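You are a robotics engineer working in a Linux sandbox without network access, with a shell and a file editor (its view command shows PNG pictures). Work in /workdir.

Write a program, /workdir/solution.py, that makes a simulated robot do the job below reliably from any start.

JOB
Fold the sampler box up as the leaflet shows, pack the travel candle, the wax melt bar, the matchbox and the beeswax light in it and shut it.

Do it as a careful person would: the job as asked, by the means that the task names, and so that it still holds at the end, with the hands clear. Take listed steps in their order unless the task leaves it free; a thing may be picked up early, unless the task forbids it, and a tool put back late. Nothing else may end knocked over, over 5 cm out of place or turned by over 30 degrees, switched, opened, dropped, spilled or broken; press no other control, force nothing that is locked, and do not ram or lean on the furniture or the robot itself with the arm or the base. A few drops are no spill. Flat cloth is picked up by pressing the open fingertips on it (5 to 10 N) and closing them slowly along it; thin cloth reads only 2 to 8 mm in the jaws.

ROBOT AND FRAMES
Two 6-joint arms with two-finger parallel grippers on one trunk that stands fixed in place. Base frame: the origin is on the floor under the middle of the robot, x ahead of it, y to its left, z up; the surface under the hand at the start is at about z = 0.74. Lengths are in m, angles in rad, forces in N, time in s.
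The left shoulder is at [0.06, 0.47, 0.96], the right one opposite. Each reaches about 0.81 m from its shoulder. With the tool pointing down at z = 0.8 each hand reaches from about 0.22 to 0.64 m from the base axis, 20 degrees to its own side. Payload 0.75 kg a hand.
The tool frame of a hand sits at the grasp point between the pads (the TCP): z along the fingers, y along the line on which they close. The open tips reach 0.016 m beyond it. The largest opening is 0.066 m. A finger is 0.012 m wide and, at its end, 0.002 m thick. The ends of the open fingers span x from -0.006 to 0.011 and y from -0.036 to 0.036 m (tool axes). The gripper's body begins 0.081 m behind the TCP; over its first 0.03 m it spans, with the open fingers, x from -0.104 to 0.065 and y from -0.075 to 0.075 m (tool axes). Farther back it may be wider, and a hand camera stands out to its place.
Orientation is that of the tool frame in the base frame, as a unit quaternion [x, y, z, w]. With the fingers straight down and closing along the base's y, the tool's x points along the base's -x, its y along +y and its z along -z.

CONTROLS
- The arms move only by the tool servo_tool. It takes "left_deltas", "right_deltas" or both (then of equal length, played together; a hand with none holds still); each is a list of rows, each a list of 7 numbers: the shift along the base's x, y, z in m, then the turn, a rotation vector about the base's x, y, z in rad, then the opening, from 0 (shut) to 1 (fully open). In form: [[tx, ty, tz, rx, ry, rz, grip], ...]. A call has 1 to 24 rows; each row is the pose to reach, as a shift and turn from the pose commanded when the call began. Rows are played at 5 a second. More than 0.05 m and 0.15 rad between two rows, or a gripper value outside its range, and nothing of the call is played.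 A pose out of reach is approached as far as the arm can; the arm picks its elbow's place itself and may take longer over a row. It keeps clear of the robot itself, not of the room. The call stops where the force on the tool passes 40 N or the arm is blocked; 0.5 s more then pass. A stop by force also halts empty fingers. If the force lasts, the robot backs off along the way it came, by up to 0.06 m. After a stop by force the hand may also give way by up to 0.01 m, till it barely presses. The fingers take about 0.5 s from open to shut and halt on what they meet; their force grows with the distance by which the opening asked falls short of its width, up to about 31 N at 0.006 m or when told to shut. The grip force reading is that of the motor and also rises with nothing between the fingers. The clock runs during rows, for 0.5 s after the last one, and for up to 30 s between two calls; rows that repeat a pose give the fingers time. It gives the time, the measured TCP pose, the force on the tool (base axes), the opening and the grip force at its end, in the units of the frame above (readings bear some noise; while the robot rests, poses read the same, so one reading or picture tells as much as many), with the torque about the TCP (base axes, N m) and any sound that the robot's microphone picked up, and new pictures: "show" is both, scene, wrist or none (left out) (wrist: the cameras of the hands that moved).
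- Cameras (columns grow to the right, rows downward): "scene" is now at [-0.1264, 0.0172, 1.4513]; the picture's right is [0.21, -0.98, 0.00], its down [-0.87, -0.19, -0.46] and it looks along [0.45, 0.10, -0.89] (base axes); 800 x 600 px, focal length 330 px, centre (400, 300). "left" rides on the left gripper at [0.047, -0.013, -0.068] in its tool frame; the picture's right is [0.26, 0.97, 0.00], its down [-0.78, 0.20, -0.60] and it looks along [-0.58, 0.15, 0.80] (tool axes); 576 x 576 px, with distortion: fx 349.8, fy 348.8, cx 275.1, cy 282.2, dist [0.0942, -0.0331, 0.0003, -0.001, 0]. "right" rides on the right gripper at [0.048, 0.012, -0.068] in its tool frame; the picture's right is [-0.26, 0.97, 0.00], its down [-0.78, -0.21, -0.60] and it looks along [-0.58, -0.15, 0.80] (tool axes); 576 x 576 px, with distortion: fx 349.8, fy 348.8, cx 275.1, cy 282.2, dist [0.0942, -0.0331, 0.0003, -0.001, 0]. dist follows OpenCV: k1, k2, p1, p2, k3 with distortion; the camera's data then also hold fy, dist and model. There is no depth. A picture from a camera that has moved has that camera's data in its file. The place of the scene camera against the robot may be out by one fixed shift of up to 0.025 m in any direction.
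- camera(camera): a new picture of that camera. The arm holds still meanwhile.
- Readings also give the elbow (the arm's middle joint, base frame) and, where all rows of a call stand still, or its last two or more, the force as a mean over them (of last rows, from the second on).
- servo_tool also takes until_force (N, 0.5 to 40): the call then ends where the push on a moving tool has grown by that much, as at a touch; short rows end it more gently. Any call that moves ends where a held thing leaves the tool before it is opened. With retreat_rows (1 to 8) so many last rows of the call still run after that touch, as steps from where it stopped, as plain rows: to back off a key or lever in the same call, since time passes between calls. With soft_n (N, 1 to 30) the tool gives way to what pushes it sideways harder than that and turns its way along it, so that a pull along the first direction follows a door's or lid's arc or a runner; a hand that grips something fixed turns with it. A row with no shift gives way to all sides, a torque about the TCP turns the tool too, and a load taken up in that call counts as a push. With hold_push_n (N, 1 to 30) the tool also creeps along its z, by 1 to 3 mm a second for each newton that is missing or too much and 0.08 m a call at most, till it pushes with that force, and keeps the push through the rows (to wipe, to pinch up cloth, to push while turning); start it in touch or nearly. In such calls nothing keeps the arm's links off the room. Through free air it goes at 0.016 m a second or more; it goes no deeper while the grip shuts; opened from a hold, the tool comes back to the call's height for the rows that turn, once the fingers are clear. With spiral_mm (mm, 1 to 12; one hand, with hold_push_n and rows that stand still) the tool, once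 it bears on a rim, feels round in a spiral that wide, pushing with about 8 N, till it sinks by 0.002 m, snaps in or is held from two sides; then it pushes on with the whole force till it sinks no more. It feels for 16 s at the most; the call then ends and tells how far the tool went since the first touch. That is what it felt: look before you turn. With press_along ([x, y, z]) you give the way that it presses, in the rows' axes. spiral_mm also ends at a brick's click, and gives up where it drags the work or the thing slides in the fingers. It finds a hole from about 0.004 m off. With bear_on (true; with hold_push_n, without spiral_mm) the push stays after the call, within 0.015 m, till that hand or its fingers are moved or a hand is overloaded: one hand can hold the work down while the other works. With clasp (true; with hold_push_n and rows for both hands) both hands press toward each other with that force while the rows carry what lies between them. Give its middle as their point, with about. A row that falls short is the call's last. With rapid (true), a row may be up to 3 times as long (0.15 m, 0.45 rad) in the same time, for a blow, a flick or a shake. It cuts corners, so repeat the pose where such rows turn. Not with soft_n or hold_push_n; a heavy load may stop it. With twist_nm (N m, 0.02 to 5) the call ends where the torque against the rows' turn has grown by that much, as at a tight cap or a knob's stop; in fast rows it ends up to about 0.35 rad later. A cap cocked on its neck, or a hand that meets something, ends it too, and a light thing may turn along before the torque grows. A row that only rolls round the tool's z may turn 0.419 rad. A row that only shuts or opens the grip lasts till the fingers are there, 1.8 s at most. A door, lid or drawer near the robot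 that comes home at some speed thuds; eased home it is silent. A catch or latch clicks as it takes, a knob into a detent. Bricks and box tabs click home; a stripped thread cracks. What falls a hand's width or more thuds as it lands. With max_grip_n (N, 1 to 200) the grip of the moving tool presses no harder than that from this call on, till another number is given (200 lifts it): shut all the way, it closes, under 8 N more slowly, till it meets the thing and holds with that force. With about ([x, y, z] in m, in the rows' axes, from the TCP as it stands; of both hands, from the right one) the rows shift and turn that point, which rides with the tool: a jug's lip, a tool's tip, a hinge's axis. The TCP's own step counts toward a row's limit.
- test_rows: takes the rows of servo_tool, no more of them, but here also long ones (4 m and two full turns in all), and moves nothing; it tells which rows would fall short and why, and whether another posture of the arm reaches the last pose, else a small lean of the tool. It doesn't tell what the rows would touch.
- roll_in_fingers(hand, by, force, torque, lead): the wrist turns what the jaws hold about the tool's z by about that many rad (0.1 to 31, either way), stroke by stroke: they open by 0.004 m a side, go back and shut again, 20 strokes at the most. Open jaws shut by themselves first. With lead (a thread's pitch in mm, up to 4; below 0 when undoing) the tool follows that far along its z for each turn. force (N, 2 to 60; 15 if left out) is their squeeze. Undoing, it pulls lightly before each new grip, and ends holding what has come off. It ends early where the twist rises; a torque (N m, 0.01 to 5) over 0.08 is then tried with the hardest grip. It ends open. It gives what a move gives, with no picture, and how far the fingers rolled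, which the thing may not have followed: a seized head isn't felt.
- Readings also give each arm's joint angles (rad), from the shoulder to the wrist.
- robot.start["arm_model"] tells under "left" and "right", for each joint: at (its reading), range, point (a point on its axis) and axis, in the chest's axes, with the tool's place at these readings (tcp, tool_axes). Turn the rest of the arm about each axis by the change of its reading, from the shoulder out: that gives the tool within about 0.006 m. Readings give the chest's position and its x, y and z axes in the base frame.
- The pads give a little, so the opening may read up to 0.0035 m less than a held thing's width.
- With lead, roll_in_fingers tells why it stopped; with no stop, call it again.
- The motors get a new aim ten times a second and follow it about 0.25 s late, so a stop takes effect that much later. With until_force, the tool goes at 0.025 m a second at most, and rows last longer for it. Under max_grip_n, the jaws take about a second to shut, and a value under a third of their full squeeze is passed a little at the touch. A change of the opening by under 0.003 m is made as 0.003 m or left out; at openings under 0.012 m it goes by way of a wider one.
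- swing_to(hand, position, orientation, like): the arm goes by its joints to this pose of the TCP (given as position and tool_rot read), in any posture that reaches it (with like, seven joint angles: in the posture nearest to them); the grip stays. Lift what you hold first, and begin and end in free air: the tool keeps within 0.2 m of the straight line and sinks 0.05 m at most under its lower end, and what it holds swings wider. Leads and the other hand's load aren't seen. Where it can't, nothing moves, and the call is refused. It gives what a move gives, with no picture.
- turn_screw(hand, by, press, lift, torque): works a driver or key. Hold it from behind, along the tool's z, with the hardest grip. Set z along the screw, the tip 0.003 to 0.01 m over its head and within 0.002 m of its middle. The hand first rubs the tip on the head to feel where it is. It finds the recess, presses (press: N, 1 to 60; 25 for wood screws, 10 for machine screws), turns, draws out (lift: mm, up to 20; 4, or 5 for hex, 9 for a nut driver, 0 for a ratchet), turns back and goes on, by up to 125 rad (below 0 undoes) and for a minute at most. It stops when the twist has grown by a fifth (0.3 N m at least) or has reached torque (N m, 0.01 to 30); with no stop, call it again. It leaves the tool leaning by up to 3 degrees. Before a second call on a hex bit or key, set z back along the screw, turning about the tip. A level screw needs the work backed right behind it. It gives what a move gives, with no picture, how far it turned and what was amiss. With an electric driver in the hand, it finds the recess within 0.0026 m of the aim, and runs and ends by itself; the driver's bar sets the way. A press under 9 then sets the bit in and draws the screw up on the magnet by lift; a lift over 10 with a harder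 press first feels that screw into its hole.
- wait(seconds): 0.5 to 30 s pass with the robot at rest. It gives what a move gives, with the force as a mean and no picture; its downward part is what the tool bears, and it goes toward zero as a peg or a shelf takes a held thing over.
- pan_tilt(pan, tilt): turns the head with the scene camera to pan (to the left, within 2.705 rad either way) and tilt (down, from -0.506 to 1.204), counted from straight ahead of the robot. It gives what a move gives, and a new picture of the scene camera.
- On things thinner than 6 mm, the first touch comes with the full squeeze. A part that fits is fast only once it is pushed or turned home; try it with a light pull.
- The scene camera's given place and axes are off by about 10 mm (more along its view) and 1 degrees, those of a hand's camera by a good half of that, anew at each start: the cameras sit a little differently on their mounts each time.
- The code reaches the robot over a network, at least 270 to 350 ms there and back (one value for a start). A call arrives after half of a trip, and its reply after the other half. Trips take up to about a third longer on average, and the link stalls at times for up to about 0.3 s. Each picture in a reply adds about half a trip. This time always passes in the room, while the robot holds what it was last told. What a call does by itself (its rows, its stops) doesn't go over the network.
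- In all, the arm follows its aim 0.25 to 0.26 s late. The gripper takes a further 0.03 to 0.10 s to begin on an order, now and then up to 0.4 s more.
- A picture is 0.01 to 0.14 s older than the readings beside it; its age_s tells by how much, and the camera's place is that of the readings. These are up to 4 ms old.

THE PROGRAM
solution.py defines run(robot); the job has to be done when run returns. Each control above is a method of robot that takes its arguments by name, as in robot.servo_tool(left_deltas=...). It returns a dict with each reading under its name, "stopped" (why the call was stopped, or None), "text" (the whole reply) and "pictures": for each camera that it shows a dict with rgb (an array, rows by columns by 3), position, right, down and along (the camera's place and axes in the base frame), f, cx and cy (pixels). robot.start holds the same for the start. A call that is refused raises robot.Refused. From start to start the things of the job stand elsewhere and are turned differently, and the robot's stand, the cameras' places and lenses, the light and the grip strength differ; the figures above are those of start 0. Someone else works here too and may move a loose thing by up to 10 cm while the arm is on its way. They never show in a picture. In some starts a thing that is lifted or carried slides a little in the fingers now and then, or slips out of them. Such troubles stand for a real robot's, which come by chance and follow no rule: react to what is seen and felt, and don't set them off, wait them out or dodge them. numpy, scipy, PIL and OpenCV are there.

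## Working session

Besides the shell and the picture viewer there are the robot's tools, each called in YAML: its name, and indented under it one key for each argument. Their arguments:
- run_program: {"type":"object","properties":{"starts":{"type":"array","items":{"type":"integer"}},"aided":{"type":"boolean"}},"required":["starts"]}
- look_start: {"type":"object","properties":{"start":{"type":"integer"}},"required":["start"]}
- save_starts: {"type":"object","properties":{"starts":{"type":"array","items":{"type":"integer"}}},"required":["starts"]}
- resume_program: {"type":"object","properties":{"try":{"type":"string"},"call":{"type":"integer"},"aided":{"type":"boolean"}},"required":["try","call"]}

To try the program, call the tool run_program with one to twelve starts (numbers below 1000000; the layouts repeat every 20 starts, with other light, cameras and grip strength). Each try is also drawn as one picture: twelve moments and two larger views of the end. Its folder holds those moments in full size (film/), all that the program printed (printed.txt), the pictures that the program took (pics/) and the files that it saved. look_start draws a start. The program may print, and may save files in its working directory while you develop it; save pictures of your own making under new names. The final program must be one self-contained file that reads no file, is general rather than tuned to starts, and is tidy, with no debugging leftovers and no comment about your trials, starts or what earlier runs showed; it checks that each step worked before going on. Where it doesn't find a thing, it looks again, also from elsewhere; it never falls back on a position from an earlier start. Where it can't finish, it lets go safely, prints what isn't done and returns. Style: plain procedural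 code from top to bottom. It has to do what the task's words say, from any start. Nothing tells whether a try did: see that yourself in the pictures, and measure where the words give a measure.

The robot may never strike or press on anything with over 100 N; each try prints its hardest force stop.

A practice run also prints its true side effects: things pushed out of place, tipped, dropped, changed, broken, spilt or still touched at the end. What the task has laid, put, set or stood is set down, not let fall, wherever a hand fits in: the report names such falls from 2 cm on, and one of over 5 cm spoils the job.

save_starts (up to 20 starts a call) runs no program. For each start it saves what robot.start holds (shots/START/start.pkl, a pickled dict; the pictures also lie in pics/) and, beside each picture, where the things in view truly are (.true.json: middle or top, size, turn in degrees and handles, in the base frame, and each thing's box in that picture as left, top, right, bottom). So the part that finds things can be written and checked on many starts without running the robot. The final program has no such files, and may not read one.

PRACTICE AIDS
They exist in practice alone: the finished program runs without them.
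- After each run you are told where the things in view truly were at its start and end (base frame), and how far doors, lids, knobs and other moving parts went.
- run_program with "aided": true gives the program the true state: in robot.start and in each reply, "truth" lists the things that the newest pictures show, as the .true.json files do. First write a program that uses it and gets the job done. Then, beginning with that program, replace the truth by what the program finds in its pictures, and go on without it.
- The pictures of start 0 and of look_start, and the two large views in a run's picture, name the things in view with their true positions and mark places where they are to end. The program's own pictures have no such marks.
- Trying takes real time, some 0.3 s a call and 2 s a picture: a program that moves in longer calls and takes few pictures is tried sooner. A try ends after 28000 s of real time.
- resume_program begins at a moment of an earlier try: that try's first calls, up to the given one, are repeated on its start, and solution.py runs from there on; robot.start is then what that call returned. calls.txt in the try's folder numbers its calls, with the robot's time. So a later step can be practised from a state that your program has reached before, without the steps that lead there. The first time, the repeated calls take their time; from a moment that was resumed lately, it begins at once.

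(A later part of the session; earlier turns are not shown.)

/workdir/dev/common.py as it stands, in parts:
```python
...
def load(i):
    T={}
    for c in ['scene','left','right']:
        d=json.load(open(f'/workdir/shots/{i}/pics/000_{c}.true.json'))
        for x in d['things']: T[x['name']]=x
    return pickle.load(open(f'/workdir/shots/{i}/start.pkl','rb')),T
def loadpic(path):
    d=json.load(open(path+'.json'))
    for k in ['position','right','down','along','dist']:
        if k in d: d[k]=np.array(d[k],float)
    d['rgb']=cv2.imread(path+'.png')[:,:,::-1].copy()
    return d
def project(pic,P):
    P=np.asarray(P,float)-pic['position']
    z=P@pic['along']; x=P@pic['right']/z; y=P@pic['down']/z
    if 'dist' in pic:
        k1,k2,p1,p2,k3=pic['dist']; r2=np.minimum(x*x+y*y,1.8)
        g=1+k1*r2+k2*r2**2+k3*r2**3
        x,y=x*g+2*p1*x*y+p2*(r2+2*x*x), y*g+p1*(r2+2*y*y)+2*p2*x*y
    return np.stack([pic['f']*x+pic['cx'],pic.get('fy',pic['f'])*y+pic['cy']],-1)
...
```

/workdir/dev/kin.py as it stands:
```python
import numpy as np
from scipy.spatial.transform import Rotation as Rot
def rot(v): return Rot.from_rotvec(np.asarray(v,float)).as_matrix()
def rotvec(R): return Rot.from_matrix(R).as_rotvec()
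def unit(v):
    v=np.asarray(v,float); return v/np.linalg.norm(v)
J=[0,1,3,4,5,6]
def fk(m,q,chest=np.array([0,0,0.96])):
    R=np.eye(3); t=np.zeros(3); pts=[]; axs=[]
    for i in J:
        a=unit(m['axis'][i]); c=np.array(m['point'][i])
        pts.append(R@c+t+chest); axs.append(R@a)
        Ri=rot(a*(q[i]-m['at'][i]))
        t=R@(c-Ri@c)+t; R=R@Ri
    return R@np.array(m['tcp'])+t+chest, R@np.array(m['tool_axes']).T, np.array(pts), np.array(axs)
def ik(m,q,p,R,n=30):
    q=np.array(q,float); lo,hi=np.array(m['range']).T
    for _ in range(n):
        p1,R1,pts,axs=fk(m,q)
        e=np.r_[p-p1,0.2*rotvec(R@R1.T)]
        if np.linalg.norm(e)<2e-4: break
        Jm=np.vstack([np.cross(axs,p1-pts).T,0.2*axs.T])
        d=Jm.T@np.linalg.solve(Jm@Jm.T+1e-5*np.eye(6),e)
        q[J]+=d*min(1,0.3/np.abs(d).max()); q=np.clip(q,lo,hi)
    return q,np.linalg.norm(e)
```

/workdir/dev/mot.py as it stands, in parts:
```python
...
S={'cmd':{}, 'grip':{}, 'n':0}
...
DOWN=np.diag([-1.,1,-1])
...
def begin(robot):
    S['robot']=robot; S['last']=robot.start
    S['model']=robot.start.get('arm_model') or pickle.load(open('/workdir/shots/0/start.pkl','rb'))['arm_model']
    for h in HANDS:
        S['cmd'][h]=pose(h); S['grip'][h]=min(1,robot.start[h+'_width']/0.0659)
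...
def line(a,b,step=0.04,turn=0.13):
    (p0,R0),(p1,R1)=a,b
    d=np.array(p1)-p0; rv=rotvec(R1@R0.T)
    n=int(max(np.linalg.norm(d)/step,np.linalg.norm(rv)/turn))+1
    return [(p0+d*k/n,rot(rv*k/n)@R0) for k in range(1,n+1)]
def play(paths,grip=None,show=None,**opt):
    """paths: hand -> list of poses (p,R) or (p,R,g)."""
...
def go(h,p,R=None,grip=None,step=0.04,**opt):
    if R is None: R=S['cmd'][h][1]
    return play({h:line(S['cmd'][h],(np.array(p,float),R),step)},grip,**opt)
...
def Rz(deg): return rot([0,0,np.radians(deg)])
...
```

View /workdir/pics/m.png

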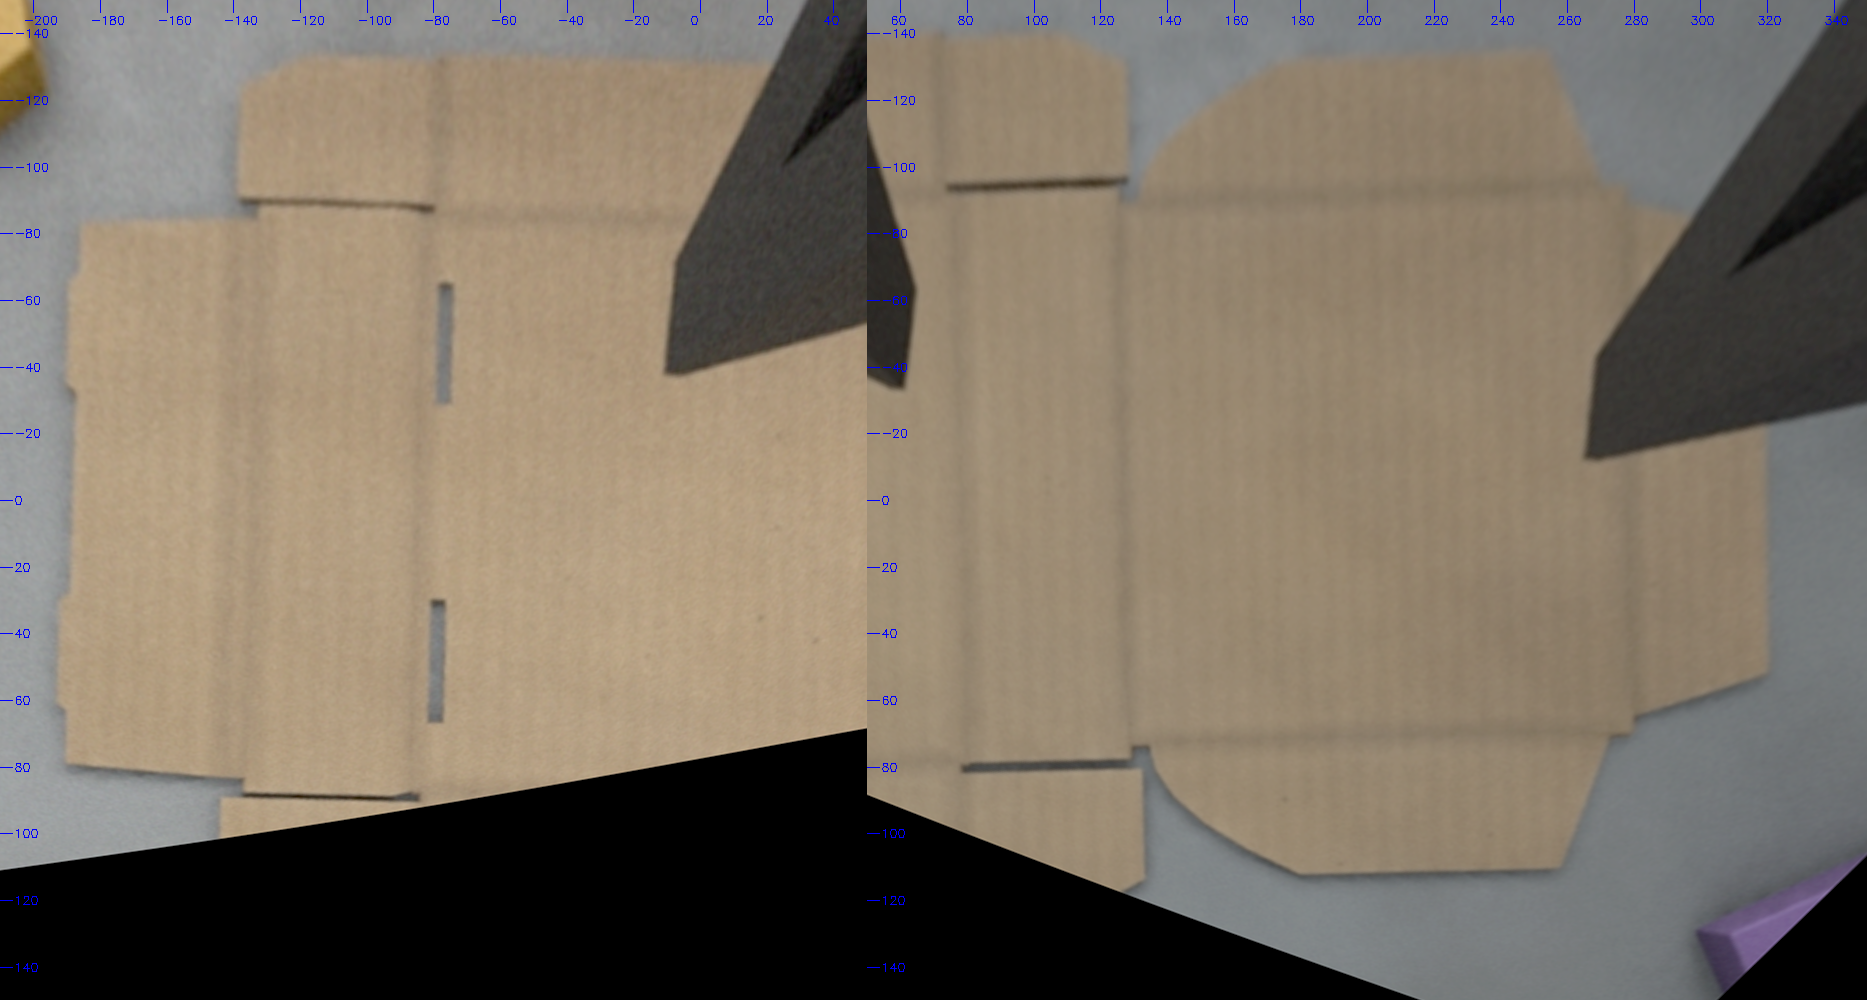

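```bash
cd /workdir/dev; cat > t2.py <<'EOF'
from common import *; from kin import *
acc={}
for i in range(20):
    s,T=load(i)
    c=np.array(T['sampler box']['centre']); 
    k=[x for x in ['sampler box lid flap','sampler box inner wall','sampler box lid'] if x in T]
    # yaw from far parts
    ys=[]
    for x in k:
        d=np.array(T[x]['centre'])-c
        a=np.degrees(np.arctan2(d[1],d[0]))-(90 if 'lid' in x else -90); ys.append(((a-T['sampler box']['yaw']+180)%360-180,np.linalg.norm(d)**2))
    yaw=T['sampler box']['yaw']+(sum(a*w for a,w in ys)/sum(w for a,w in ys) if ys else 0)
    B=rot([0,0,np.radians(yaw)])
    for n,x in T.items():
        if 'pivot' in x:
            acc.setdefault(n,[]).append(np.r_[(np.array(x['pivot'])-c)@B,(np.array(x['centre'])-c)@B,(np.array(x.get('handles',[c])[0])-c)@B]*1000)
np.set_printoptions(precision=1)
for n,v in acc.items(): print(n[12:],len(v),np.mean(v,0))
EOF
python3 t2.py; python3 -c "
import cv2,numpy as np
a=cv2.imread('../runs/003_start2/pics/016_left.png')[180:420,150:390]
b=cv2.imread('../runs/003_start2/pics/018_left.png')[230:470,60:300]
m=np.hstack([a,b]); m=(255*(m/255.)**0.6).astype(np.uint8)
cv2.imwrite('../pics/m.png',cv2.resize(m,None,fx=3.5,fy=3.5,interpolation=cv2.INTER_CUBIC))"
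```

```text
right front ear 18 [ 111.7  -78.1    0.   111.1 -107.4    0.   106.8 -130.1    0. ]
right side 19 [ 86.4  -0.1   0.  111.2   0.    0.    0.    0.    0. ]
right lid wing 13 [ 82.1 207.4   0.  100.8 210.7   0.  115.1 221.7   0. ]
front wall 19 [   0.   -81.6    0.    -0.  -106.5    0.     0.     0.     0. ]
wall top 17 [  -0.  -130.8    0.    -0.1 -134.1    0.     0.     0.     0. ]
lid flap 17 [ -0.  283.5   0.   -0.  303.7   0.   -0.1 316.6   0. ]
inner wall 12 [  -0.1 -137.6    0.    -0.1 -161.7    0.     0.1 -177.9    0. ]
right back ear 17 [111.7  78.2   0.  110.8 105.7   0.  106.8 126.6   0. ]
lid 14 [  0.  130.6   0.   -0.  207.2   0.    0.    0.    0. ]
back wall 20 [  0.1  81.5   0.    0.1 106.3   0.    0.    0.    0. ]
left front ear 5 [-112.   -78.3    0.  -110.8 -107.6    0.  -101.  -130.1    0. ]
left lid wing 10 [ -82.2  207.3    0.  -101.   210.4    0.  -115.1  221.7    0. ]
left back ear 8 [-111.9   78.3    0.  -110.8  105.9    0.  -101.3  127.     0. ]
left side 11 [ -86.4   -0.     0.  -111.3   -0.2    0.     0.     0.     0. ]
```

View /workdir/pics/m.png

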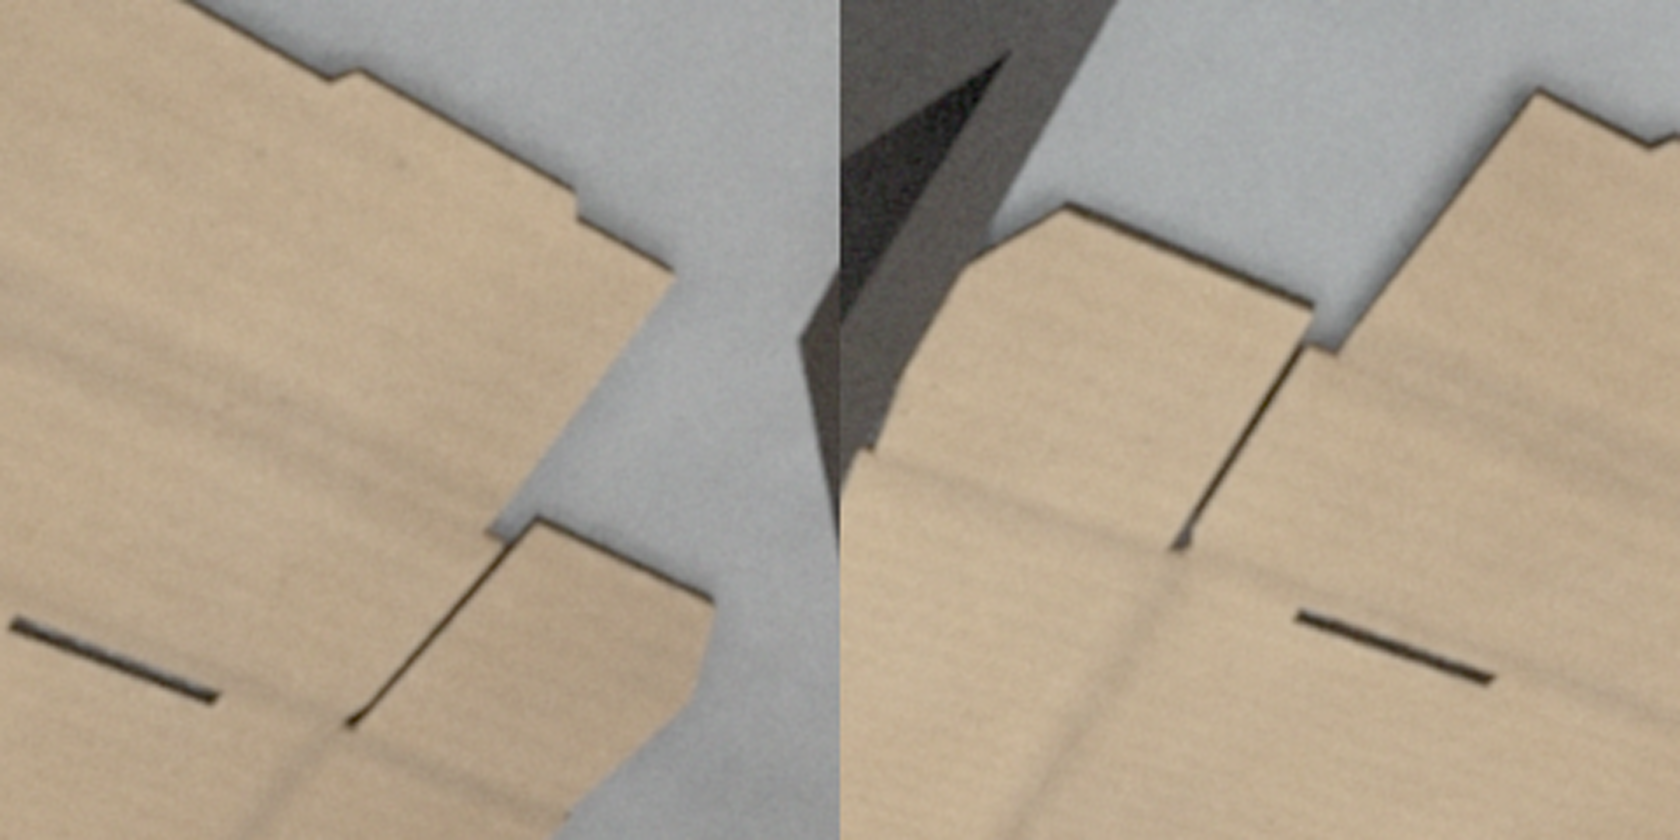

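```bash
cd /workdir/dev; cat > t3.py <<'EOF'
from common import *; from kin import *
from scipy.optimize import least_squares
from scipy.ndimage import map_coordinates
c=np.array([0.409,0.002,0.74]); B=rot([0,0,np.radians(-174.2)])
# half outline chains, card on the left when walking (X right, Y up)
V=dict(a0=(0,-186),a1=(30,-186),a2=(32,-188.5),a3=(62,-188.5),a4=(64,-186),a5=(80,-186),a6=(83,-135),a7=(87.5,-135),a8=(87.5,-86),
 e0=(89,-79),e1=(89,-137.5),e2=(122,-137.5),e3=(135,-120),e4=(135,-78.5),s0=(136,-78),s1=(136,78),
 b4=(135,78.5),b3=(135,116),b2=(122,134),b1=(89,134),b0=(89,79),k0=(86,82),k1=(86,130),
 w0=(84,135),w1=(96,141),w2=(108,155),w3=(116,168),w4=(121,180),w5=(121,260),w6=(83,275),f0=(77,284),f1=(66,324),f2=(0,324),
 h0=(29,-77),h1=(29,-73),h2=(66,-73),h3=(66,-77))
chains=[['a0','a1','a2','a3','a4','a5','a6'],['a7','a8'],['e0','e1','e2','e3','e4'],['s0','s1'],['b4','b3','b2','b1','b0'],['k0','k1'],['w0','w1','w2','w3','w4','w5','w6'],['f0','f1','f2'],['h0','h1','h2','h3','h0']]
names=list(V); V0=np.array([V[k] for k in names],float); ix={k:i for i,k in enumerate(names)}
smp=[]
for ch in chains:
    for a,b in zip(ch,ch[1:]):
        L=np.linalg.norm(V0[ix[a]]-V0[ix[b]]); n=max(1,int(L/2.5))
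        for k in range(n):
            for sg in (1,-1): smp.append((ix[a],ix[b],(k+.5)/n,sg))
smp=np.array(smp); ia,ib=smp[:,0].astype(int),smp[:,1].astype(int); tt=smp[:,2:3]; sg=smp[:,3]
def pts(V):
    P=V[ia]*(1-tt)+V[ib]*tt; d=V[ib]-V[ia]; d/=np.linalg.norm(d,axis=1)[:,None]; n=np.c_[d[:,1],-d[:,0]]
    m=np.c_[sg,sg*0+1]
    return np.c_[P*m,0*sg+2.8]/1000,np.c_[n*m,0*sg],np.c_[d*m,0*sg]
def proj(pic,x,P):
    W=P@B.T+c; o=pic['position']
    return project(pic,(W-o)@rot(x[:3]).T+o+x[3:])
def measure(pic,x,V,rng):
    P,N,D=pts(V); u=proj(pic,x,P); t=proj(pic,x,P+D*1e-3)-u; o=proj(pic,x,P+N*1e-3)-u
    n=np.c_[t[:,1],-t[:,0]]; n/=np.linalg.norm(n,axis=1)[:,None]; n*=np.sign((n*o).sum(1))[:,None]
    s=np.arange(-rng-3,rng+3.1,0.5); q=u[:,None]+n[:,None]*s[None,:,None]
    f=map_coordinates(pic['f_'],[q[...,1],q[...,0]],order=1,cval=np.nan)
    dark=map_coordinates(pic['dark'],[q[...,1],q[...,0]],order=1,cval=1).max(1)>0
    g=np.nan_to_num(f[:,:-4]-f[:,4:]); s2=s[2:-2]
    k=np.clip((g*np.exp(-(s2/(1.5*rng))**2)).argmax(1),2,len(s2)-3); r=np.arange(len(k))
    w=np.stack([np.maximum(g[r,k+j]-0.5*g[r,k],0) for j in range(-2,3)],1)+1e-9
    off=s2[k]+0.5*(w@np.arange(-2,3))/w.sum(1)
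    ok=(g[r,k]>8)&~dark&((P@B.T+c-pic['position'])@pic['along']>0.03)
    return ok,n,u+n*off[:,None]
pics=[loadpic('../runs/003_start2/pics/'+n) for n in ['005_left','008_left','010_left','013_left','016_left','018_left','042_right','045_right','047_right','050_right']]
X=np.zeros((len(pics),6))
for p in pics:
    im=cv2.GaussianBlur(p['rgb'].astype(np.float32),(0,0),0.7)
    p['f_']=im[...,0]*1.0-0.6*im[...,2]
    d=(im.sum(2)<170).astype(np.uint8); p['dark']=cv2.dilate(cv2.morphologyEx(d,cv2.MORPH_OPEN,np.ones((7,7))),np.ones((5,5))).astype(np.float32)
Vc=V0.copy()
for i,p in enumerate(pics):
    for rng in [25,20,15,10,6,4,3]:
        ok,n,m=measure(p,X[i],Vc,rng); P=pts(Vc)[0]
        X[i]=least_squares(lambda x:np.r_[((proj(p,x,P[ok])-m[ok])*n[ok]).sum(1),x[:3]/0.03,x[3:]/0.01],X[i],loss='cauchy',f_scale=rng/4).x
for it,rng in enumerate([5,4,3,2,2]):
    M=[measure(p,X[i],Vc,rng) for i,p in enumerate(pics)]
    def res(z):
        V=z[:V0.size].reshape(-1,2); Xs=z[V0.size:].reshape(-1,6)/1000; P=pts(V)[0]
        out=[((proj(p,x,P[ok])-m[ok])*n[ok]).sum(1) for p,x,(ok,n,m) in zip(pics,Xs,M)]
        return np.concatenate(out+[(V-V0).ravel()*0.3,Xs[:,3:].ravel()*30,[30*V[ix['a0'],0],30*V[ix['f2'],0]]+[10*(V[ix[k],0]-136) for k in('s0','s1')]])
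    r=least_squares(res,np.r_[Vc.ravel(),X.ravel()*1000],loss='soft_l1',f_scale=0.5,max_nfev=12)
    Vc=r.x[:V0.size].reshape(-1,2); X=r.x[V0.size:].reshape(-1,6)/1000
    print(np.median(np.abs(r.fun)))
print({k:tuple(np.round(v,1).tolist()) for k,v in zip(names,Vc)})
ims=[]
for p,x in zip(pics,X):
    tipw=p['position']+0.1*p['along']
    print(np.degrees(x[:3]).round(2),(x[3:]*1000).round(1))
    im=p['rgb'][:,:,::-1].copy(); im=cv2.resize(im,None,fx=1.5,fy=1.5)
    for u in proj(p,x,pts(Vc)[0]):
        if abs(u).max()<1000: cv2.circle(im,tuple(((u+.5)*1.5-.5).round().astype(int)),1,(0,0,255),-1)
    ims.append(im)
cv2.imwrite('../pics/m.png',np.hstack([ims[2],ims[6]]))
EOF
time python3 t3.py
```

```text
0.13413670056463095
0.06391116618865914
0.05322046756643008
0.05152645773057922
0.05058675607650903
{'a0': (0.0, -185.8), 'a1': (30.1, -185.8), 'a2': (32.1, -188.8), 'a3': (63.3, -188.8), 'a4': (65.3, -185.9), 'a5': (81.2, -185.8), 'a6': (84.3, -135.1), 'a7': (88.3, -135.0), 'a8': (88.1, -86.0), 'e0': (90.2, -79.0), 'e1': (90.1, -139.4), 'e2': (123.9, -139.4), 'e3': (134.1, -119.4), 'e4': (134.1, -78.5), 's0': (136.0, -78.0), 's1': (136.0, 78.0), 'b4': (134.0, 78.5), 'b3': (134.1, 114.6), 'b2': (124.0, 134.5), 'b1': (90.1, 134.6), 'b0': (90.1, 79.0), 'k0': (86.7, 82.0), 'k1': (86.8, 130.0), 'w0': (83.5, 136.4), 'w1': (96.0, 141.7), 'w2': (106.8, 152.7), 'w3': (115.8, 166.9), 'w4': (123.3, 182.2), 'w5': (123.4, 261.3), 'w6': (83.6, 277.2), 'f0': (77.6, 284.2), 'f1': (65.7, 324.8), 'f2': (-0.0, 324.9), 'h0': (29.3, -78.2), 'h1': (29.3, -73.6), 'h2': (66.1, -73.6), 'h3': (66.1, -78.2)}
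[ 0.52  0.78 -1.44] [3.4 1.7 0.8]
[ 0.49  0.8  -1.46] [3.7 1.7 1.2]
[ 0.48  0.82 -1.46] [2.4 0.7 1.5]
[ 0.59  0.67 -1.46] [2.9 1.6 2. ]
[ 0.37  0.93 -1.43] [1.9 0.5 1.6]
[ 0.52  0.77 -1.41] [2.4 0.7 1.7]
[-0.99 -0.93  1.25] [ 5.4  7.3 -8. ]
[-0.9  -0.9   1.49] [ 4.9  7.3 -7.6]
[-0.47 -0.92  1.55] [-3.1  8.4 -7. ]
[-0.37 -1.08  1.42] [-3.4  8.6 -7. ]
real	0m7.773s
user	0m12.258s
sys	0m0.217s
```

View /workdir/pics/m.png

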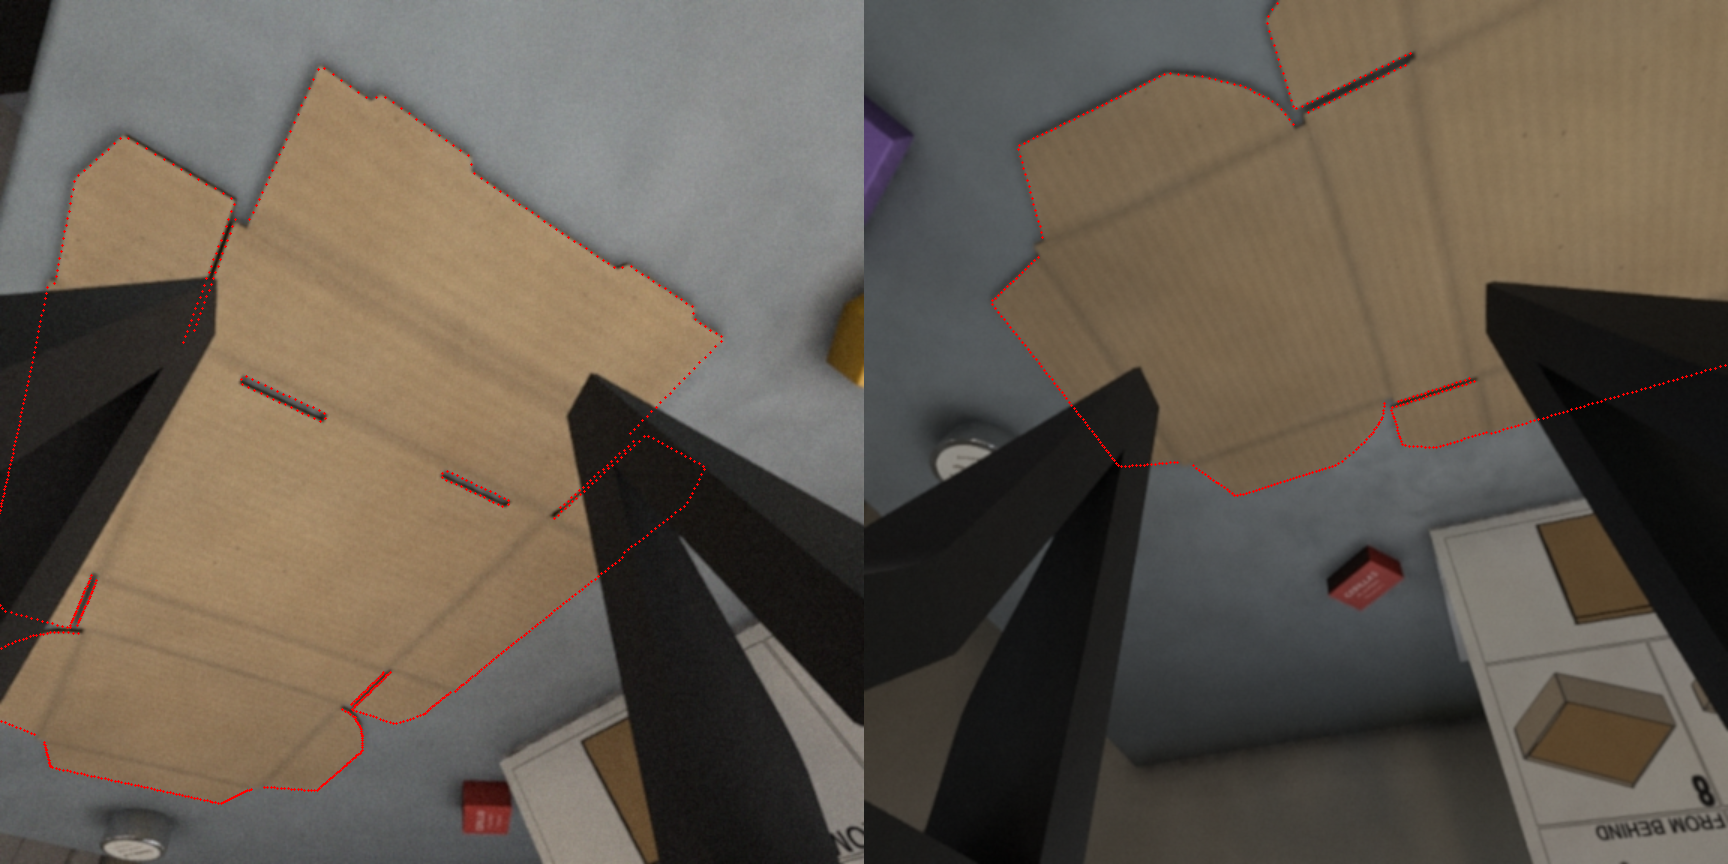

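```bash
cd /workdir; cat > solution.py <<'EOF'
import sys; sys.path.insert(0,'/workdir/dev')
from mot import *
def run(robot):
    begin(robot)
    go('right',[0.3,-0.3,0.95],Rz(40)@DOWN,1)
    go('left',[0.3,0.3,0.95],Rz(-40)@DOWN,1)
    rng=np.random.default_rng(0); log=[]
    for base in [[0.40,0.25,0.85],[0.33,0.2,0.83],[0.5,0.2,0.86]]:
        for k in range(22):
            paths={}
            for h,s in (('left',1),('right',-1)):
                a=0.03 if k%3 else 0.008
                p=np.array(base)*[1,s,1]+rng.uniform(-a,a,3); R=rot(rng.uniform(-1,1,3)*a*4)@Rz(-40*s)@DOWN
                paths[h]=line(S['cmd'][h],(p,R),0.02,0.06)
            r=play(paths)
            log.append((dict(S['cmd']),{k:v for k,v in r.items() if k not in('pictures','truth')}))
            if k%7==6:
                r=S['last']=robot.wait(seconds=2)
                log.append((dict(S['cmd']),{k:v for k,v in r.items() if k not in('pictures','truth')}))
    pickle.dump((S['model'],log),open('log.pkl','wb'))
EOF
```

```text
(no output)
```

run_program:
  starts: [2,12]

```text
start 2: the program ran to its end; ended at 134 s after 77 calls; force stops 0; side effects: none; picture: runs/004_start2/film.png
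truly, at the start (base frame, m): sampler box middle [0.409, 0.002, 0.741], turned -174.0 degrees; travel candle middle [0.472, -0.392, 0.75], turned -117.0 degrees; sampler box inside top [0.409, 0.0, 0.743], turned -174.0 degrees; wax melt bar middle [0.298, -0.356, 0.749], turned -61.0 degrees; matchbox middle [0.671, -0.171, 0.748], turned 128.0 degrees; beeswax light middle [0.515, 0.232, 0.749], turned 166.0 degrees; sampler box right side middle [0.299, -0.009, 0.741], turned to 0.0 degrees (shut 90.0, open 0.0); sampler box front wall middle [0.398, 0.108, 0.741], turned to -0.0 degrees (shut 90.0, open 0.0); sampler box right front ear middle [0.288, 0.098, 0.741], turned to -0.0 degrees (shut 90.0, open 0.0); sampler box right lid wing middle [0.33, -0.218, 0.741], turned to 0.0 degrees (shut 90.0, open 0.0); sampler box wall top middle [0.396, 0.135, 0.741], turned to -0.0 degrees (shut 90.0, open 0.0); sampler box lid middle [0.43, -0.204, 0.741], turned to 0.0 degrees (shut 90.0, open 0.0); sampler box inner wall middle [0.393, 0.163, 0.741], turned to 0.0 degrees (shut 90.0, open 0.0); sampler box right back ear middle [0.31, -0.114, 0.741], turned to 0.0 degrees (shut 90.0, open 0.0); sampler box back wall middle [0.42, -0.104, 0.741], turned to -0.0 degrees (shut 90.0, open 0.0); sampler box lid flap middle [0.44, -0.3, 0.741], turned to 0.0 degrees (shut 90.0, open 0.0)
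truly, at the end (base frame, m): sampler box middle [0.409, 0.002, 0.741], turned -174.0 degrees; travel candle middle [0.472, -0.392, 0.75], turned -117.0 degrees; sampler box inside top [0.409, 0.0, 0.743], turned -174.0 degrees; wax melt bar middle [0.298, -0.356, 0.749], turned -61.0 degrees; matchbox middle [0.671, -0.171, 0.748], turned 128.0 degrees; beeswax light middle [0.515, 0.232, 0.749], turned 166.0 degrees; sampler box left lid wing middle [0.531, -0.197, 0.741], turned to 0.0 degrees (shut 90.0, open 0.0); sampler box left front ear middle [0.509, 0.12, 0.741], turned to -0.0 degrees (shut 90.0, open 0.0); sampler box lid middle [0.43, -0.204, 0.741], turned to 0.0 degrees (shut 90.0, open 0.0); sampler box inner wall middle [0.393, 0.163, 0.741], turned to 0.0 degrees (shut 90.0, open 0.0); sampler box wall top middle [0.396, 0.135, 0.741], turned to -0.0 degrees (shut 90.0, open 0.0); sampler box lid flap middle [0.44, -0.3, 0.741], turned to 0.0 degrees (shut 90.0, open 0.0); sampler box left back ear middle [0.53, -0.092, 0.741], turned to 0.0 degrees (shut 90.0, open 0.0); sampler box front wall middle [0.398, 0.108, 0.741], turned to -0.0 degrees (shut 90.0, open 0.0); sampler box back wall middle [0.42, -0.104, 0.741], turned to -0.0 degrees (shut 90.0, open 0.0); sampler box right lid wing middle [0.33, -0.218, 0.741], turned to 0.0 degrees (shut 90.0, open 0.0)
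truly, parts that move: sampler box right side turns from 90 (shut) to 0 (open) degrees: 0 at the start, 0 to 0 on the way, 0 at the end; sampler box front wall turns from 90 (shut) to 0 (open) degrees: -0 at the start, -0 to -0 on the way, -0 at the end; sampler box right front ear turns from 90 (shut) to 0 (open) degrees: -0 at the start, -0 to -0 on the way, -0 at the end; sampler box right lid wing turns from 90 (shut) to 0 (open) degrees: 0 at the start, 0 to 0 on the way, 0 at the end; sampler box wall top turns from 90 (shut) to 0 (open) degrees: -0 at the start, -0 to -0 on the way, -0 at the end; sampler box lid turns from 90 (shut) to 0 (open) degrees: 0 at the start, 0 to 0 on the way, 0 at the end; sampler box inner wall turns from 90 (shut) to 0 (open) degrees: 0 at the start, 0 to 0 on the way, 0 at the end; sampler box right back ear turns from 90 (shut) to 0 (open) degrees: 0 at the start, 0 to 0 on the way, 0 at the end

start 12: the program ran to its end; ended at 130 s after 77 calls; force stops 0; side effects: none; picture: runs/004_start12/film.png
truly, at the start (base frame, m): sampler box middle [0.407, 0.041, 0.741], turned -4.0 degrees; travel candle middle [0.35, -0.4, 0.75], turned -133.0 degrees; sampler box inside top [0.407, 0.042, 0.743], turned -4.0 degrees; wax melt bar middle [0.498, -0.362, 0.749], turned 61.0 degrees; matchbox middle [0.311, -0.269, 0.748], turned -139.0 degrees; beeswax light middle [0.536, 0.482, 0.749], turned 92.0 degrees; sampler box left side middle [0.296, 0.049, 0.741], turned to 0.0 degrees (shut 90.0, open 0.0); sampler box left back ear middle [0.304, 0.154, 0.741], turned to 0.0 degrees (shut 90.0, open 0.0); sampler box back wall middle [0.415, 0.147, 0.741], turned to -0.0 degrees (shut 90.0, open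 0.0); sampler box left front ear middle [0.289, -0.059, 0.741], turned to -0.0 degrees (shut 90.0, open 0.0); sampler box front wall middle [0.399, -0.065, 0.741], turned to -0.0 degrees (shut 90.0, open 0.0); sampler box left lid wing middle [0.321, 0.258, 0.741], turned to 0.0 degrees (shut 90.0, open 0.0); sampler box lid middle [0.422, 0.247, 0.741], turned to 0.0 degrees (shut 90.0, open 0.0); sampler box right side middle [0.518, 0.033, 0.741], turned to 0.0 degrees (shut 90.0, open 0.0); sampler box right back ear middle [0.525, 0.138, 0.741], turned to 0.0 degrees (shut 90.0, open 0.0); sampler box wall top middle [0.397, -0.093, 0.741], turned to -0.0 degrees (shut 90.0, open 0.0)
truly, at the end (base frame, m): sampler box middle [0.407, 0.041, 0.741], turned -4.0 degrees; travel candle middle [0.35, -0.4, 0.75], turned -133.0 degrees; sampler box inside top [0.407, 0.042, 0.743], turned -4.0 degrees; wax melt bar middle [0.498, -0.362, 0.749], turned 61.0 degrees; matchbox middle [0.311, -0.269, 0.748], turned -139.0 degrees; beeswax light middle [0.536, 0.482, 0.749], turned 92.0 degrees; sampler box right lid wing middle [0.523, 0.243, 0.741], turned to 0.0 degrees (shut 90.0, open 0.0); sampler box right back ear middle [0.525, 0.138, 0.741], turned to 0.0 degrees (shut 90.0, open 0.0); sampler box lid middle [0.422, 0.247, 0.741], turned to 0.0 degrees (shut 90.0, open 0.0); sampler box back wall middle [0.415, 0.147, 0.741], turned to -0.0 degrees (shut 90.0, open 0.0); sampler box right front ear middle [0.51, -0.075, 0.741], turned to -0.0 degrees (shut 90.0, open 0.0); sampler box inner wall middle [0.395, -0.121, 0.741], turned to 0.0 degrees (shut 90.0, open 0.0); sampler box wall top middle [0.397, -0.093, 0.741], turned to -0.0 degrees (shut 90.0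, open 0.0); sampler box lid flap middle [0.429, 0.344, 0.741], turned to 0.0 degrees (shut 90.0, open 0.0); sampler box right side middle [0.518, 0.033, 0.741], turned to 0.0 degrees (shut 90.0, open 0.0); sampler box front wall middle [0.399, -0.065, 0.741], turned to -0.0 degrees (shut 90.0, open 0.0)
truly, parts that move: sampler box left side turns from 90 (shut) to 0 (open) degrees: 0 at the start, 0 to 0 on the way, 0 at the end; sampler box left back ear turns from 90 (shut) to 0 (open) degrees: 0 at the start, 0 to 0 on the way, 0 at the end; sampler box back wall turns from 90 (shut) to 0 (open) degrees: -0 at the start, -0 to -0 on the way, -0 at the end; sampler box left front ear turns from 90 (shut) to 0 (open) degrees: -0 at the start, -0 to -0 on the way, -0 at the end; sampler box front wall turns from 90 (shut) to 0 (open) degrees: -0 at the start, -0 to -0 on the way, -0 at the end; sampler box left lid wing turns from 90 (shut) to 0 (open) degrees: 0 at the start, 0 to 0 on the way, 0 at the end; sampler box lid turns from 90 (shut) to 0 (open) degrees: 0 at the start, 0 to 0 on the way, 0 at the end; sampler box right side turns from 90 (shut) to 0 (open) degrees: 0 at the start, 0 to 0 on the way, 0 at the end
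```

```bash
cd /workdir/dev; cat > t4.py <<'EOF'
from common import *; from kin import *
import glob
ims=[]
for d in sorted(glob.glob('../runs/*'))[-2:]:
  M,log=pickle.load(open(d+'/log.pkl','rb'))
  for h in ['left','right']:
    m=M[h]; Q=[];C=[]
    for cmd,r in log:
        q=np.array(r[h+'_joint angles']); Q.append(q[J]); C.append(ik(m,q,*cmd[h])[0][J])
    Q=np.array(Q);C=np.array(C); E=(C-Q)[1:]; dQ=np.diff(Q,axis=0)
    print(d,h)
    for j in range(6):
        p=dQ[:,j]>0.006; n=dQ[:,j]<-0.006
        print(j,'pos %.4f sd %.4f n %d  neg %.4f sd %.4f n %d'%(E[p,j].mean(),E[p,j].std(),p.sum(),E[n,j].mean(),E[n,j].std(),n.sum()))
    row=[]
    for j in range(6):
        im=np.full((240,300,3),255,np.uint8); cv2.line(im,(0,120),(300,120),(200,200,200)); cv2.line(im,(150,0),(150,240),(200,200,200)); cv2.rectangle(im,(0,0),(299,239),(0,0,0))
        for i,(a,b) in enumerate(zip(dQ[:,j],E[:,j])): cv2.circle(im,(int(150+np.clip(a,-.14,.14)*1000),int(120-b*2500)),2,[(255,0,0),(0,160,0),(0,0,255)][min(2,i//25)],-1)
        row.append(im)
    ims.append(np.hstack(row))
cv2.imwrite('../pics/m.png',np.vstack(ims))
EOF
python3 t4.py
```

```text
../runs/004_start12 left
0 pos 0.0123 sd 0.0023 n 27  neg 0.0054 sd 0.0019 n 32
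1 pos 0.0203 sd 0.0065 n 21  neg -0.0151 sd 0.0084 n 30
2 pos 0.0029 sd 0.0045 n 29  neg -0.0149 sd 0.0063 n 31
3 pos -0.0177 sd 0.0032 n 31  neg -0.0248 sd 0.0043 n 29
4 pos -0.0072 sd 0.0067 n 33  neg -0.0158 sd 0.0049 n 30
5 pos 0.0219 sd 0.0060 n 31  neg 0.0150 sd 0.0072 n 32
../runs/004_start12 right
0 pos 0.0070 sd 0.0015 n 31  neg 0.0019 sd 0.0018 n 29
1 pos 0.0204 sd 0.0036 n 25  neg -0.0210 sd 0.0065 n 27
2 pos -0.0036 sd 0.0047 n 29  neg -0.0227 sd 0.0051 n 30
3 pos -0.0058 sd 0.0037 n 29  neg -0.0122 sd 0.0034 n 36
4 pos 0.0086 sd 0.0047 n 28  neg -0.0034 sd 0.0047 n 33
5 pos 0.0117 sd 0.0041 n 33  neg 0.0065 sd 0.0053 n 29
../runs/004_start2 left
0 pos 0.0152 sd 0.0035 n 27  neg 0.0085 sd 0.0028 n 33
1 pos 0.0252 sd 0.0080 n 22  neg -0.0094 sd 0.0104 n 28
2 pos 0.0021 sd 0.0077 n 29  neg -0.0182 sd 0.0066 n 32
3 pos -0.0215 sd 0.0030 n 30  neg -0.0299 sd 0.0042 n 30
4 pos -0.0114 sd 0.0068 n 34  neg -0.0199 sd 0.0071 n 29
5 pos 0.0286 sd 0.0083 n 31  neg 0.0204 sd 0.0085 n 33
../runs/004_start2 right
0 pos 0.0105 sd 0.0024 n 30  neg 0.0041 sd 0.0023 n 27
1 pos 0.0180 sd 0.0070 n 25  neg -0.0211 sd 0.0088 n 28
2 pos -0.0025 sd 0.0056 n 30  neg -0.0199 sd 0.0058 n 30
3 pos -0.0116 sd 0.0036 n 29  neg -0.0185 sd 0.0038 n 35
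4 pos 0.0049 sd 0.0053 n 29  neg -0.0075 sd 0.0052 n 35
5 pos 0.0177 sd 0.0047 n 33  neg 0.0103 sd 0.0067 n 30
```

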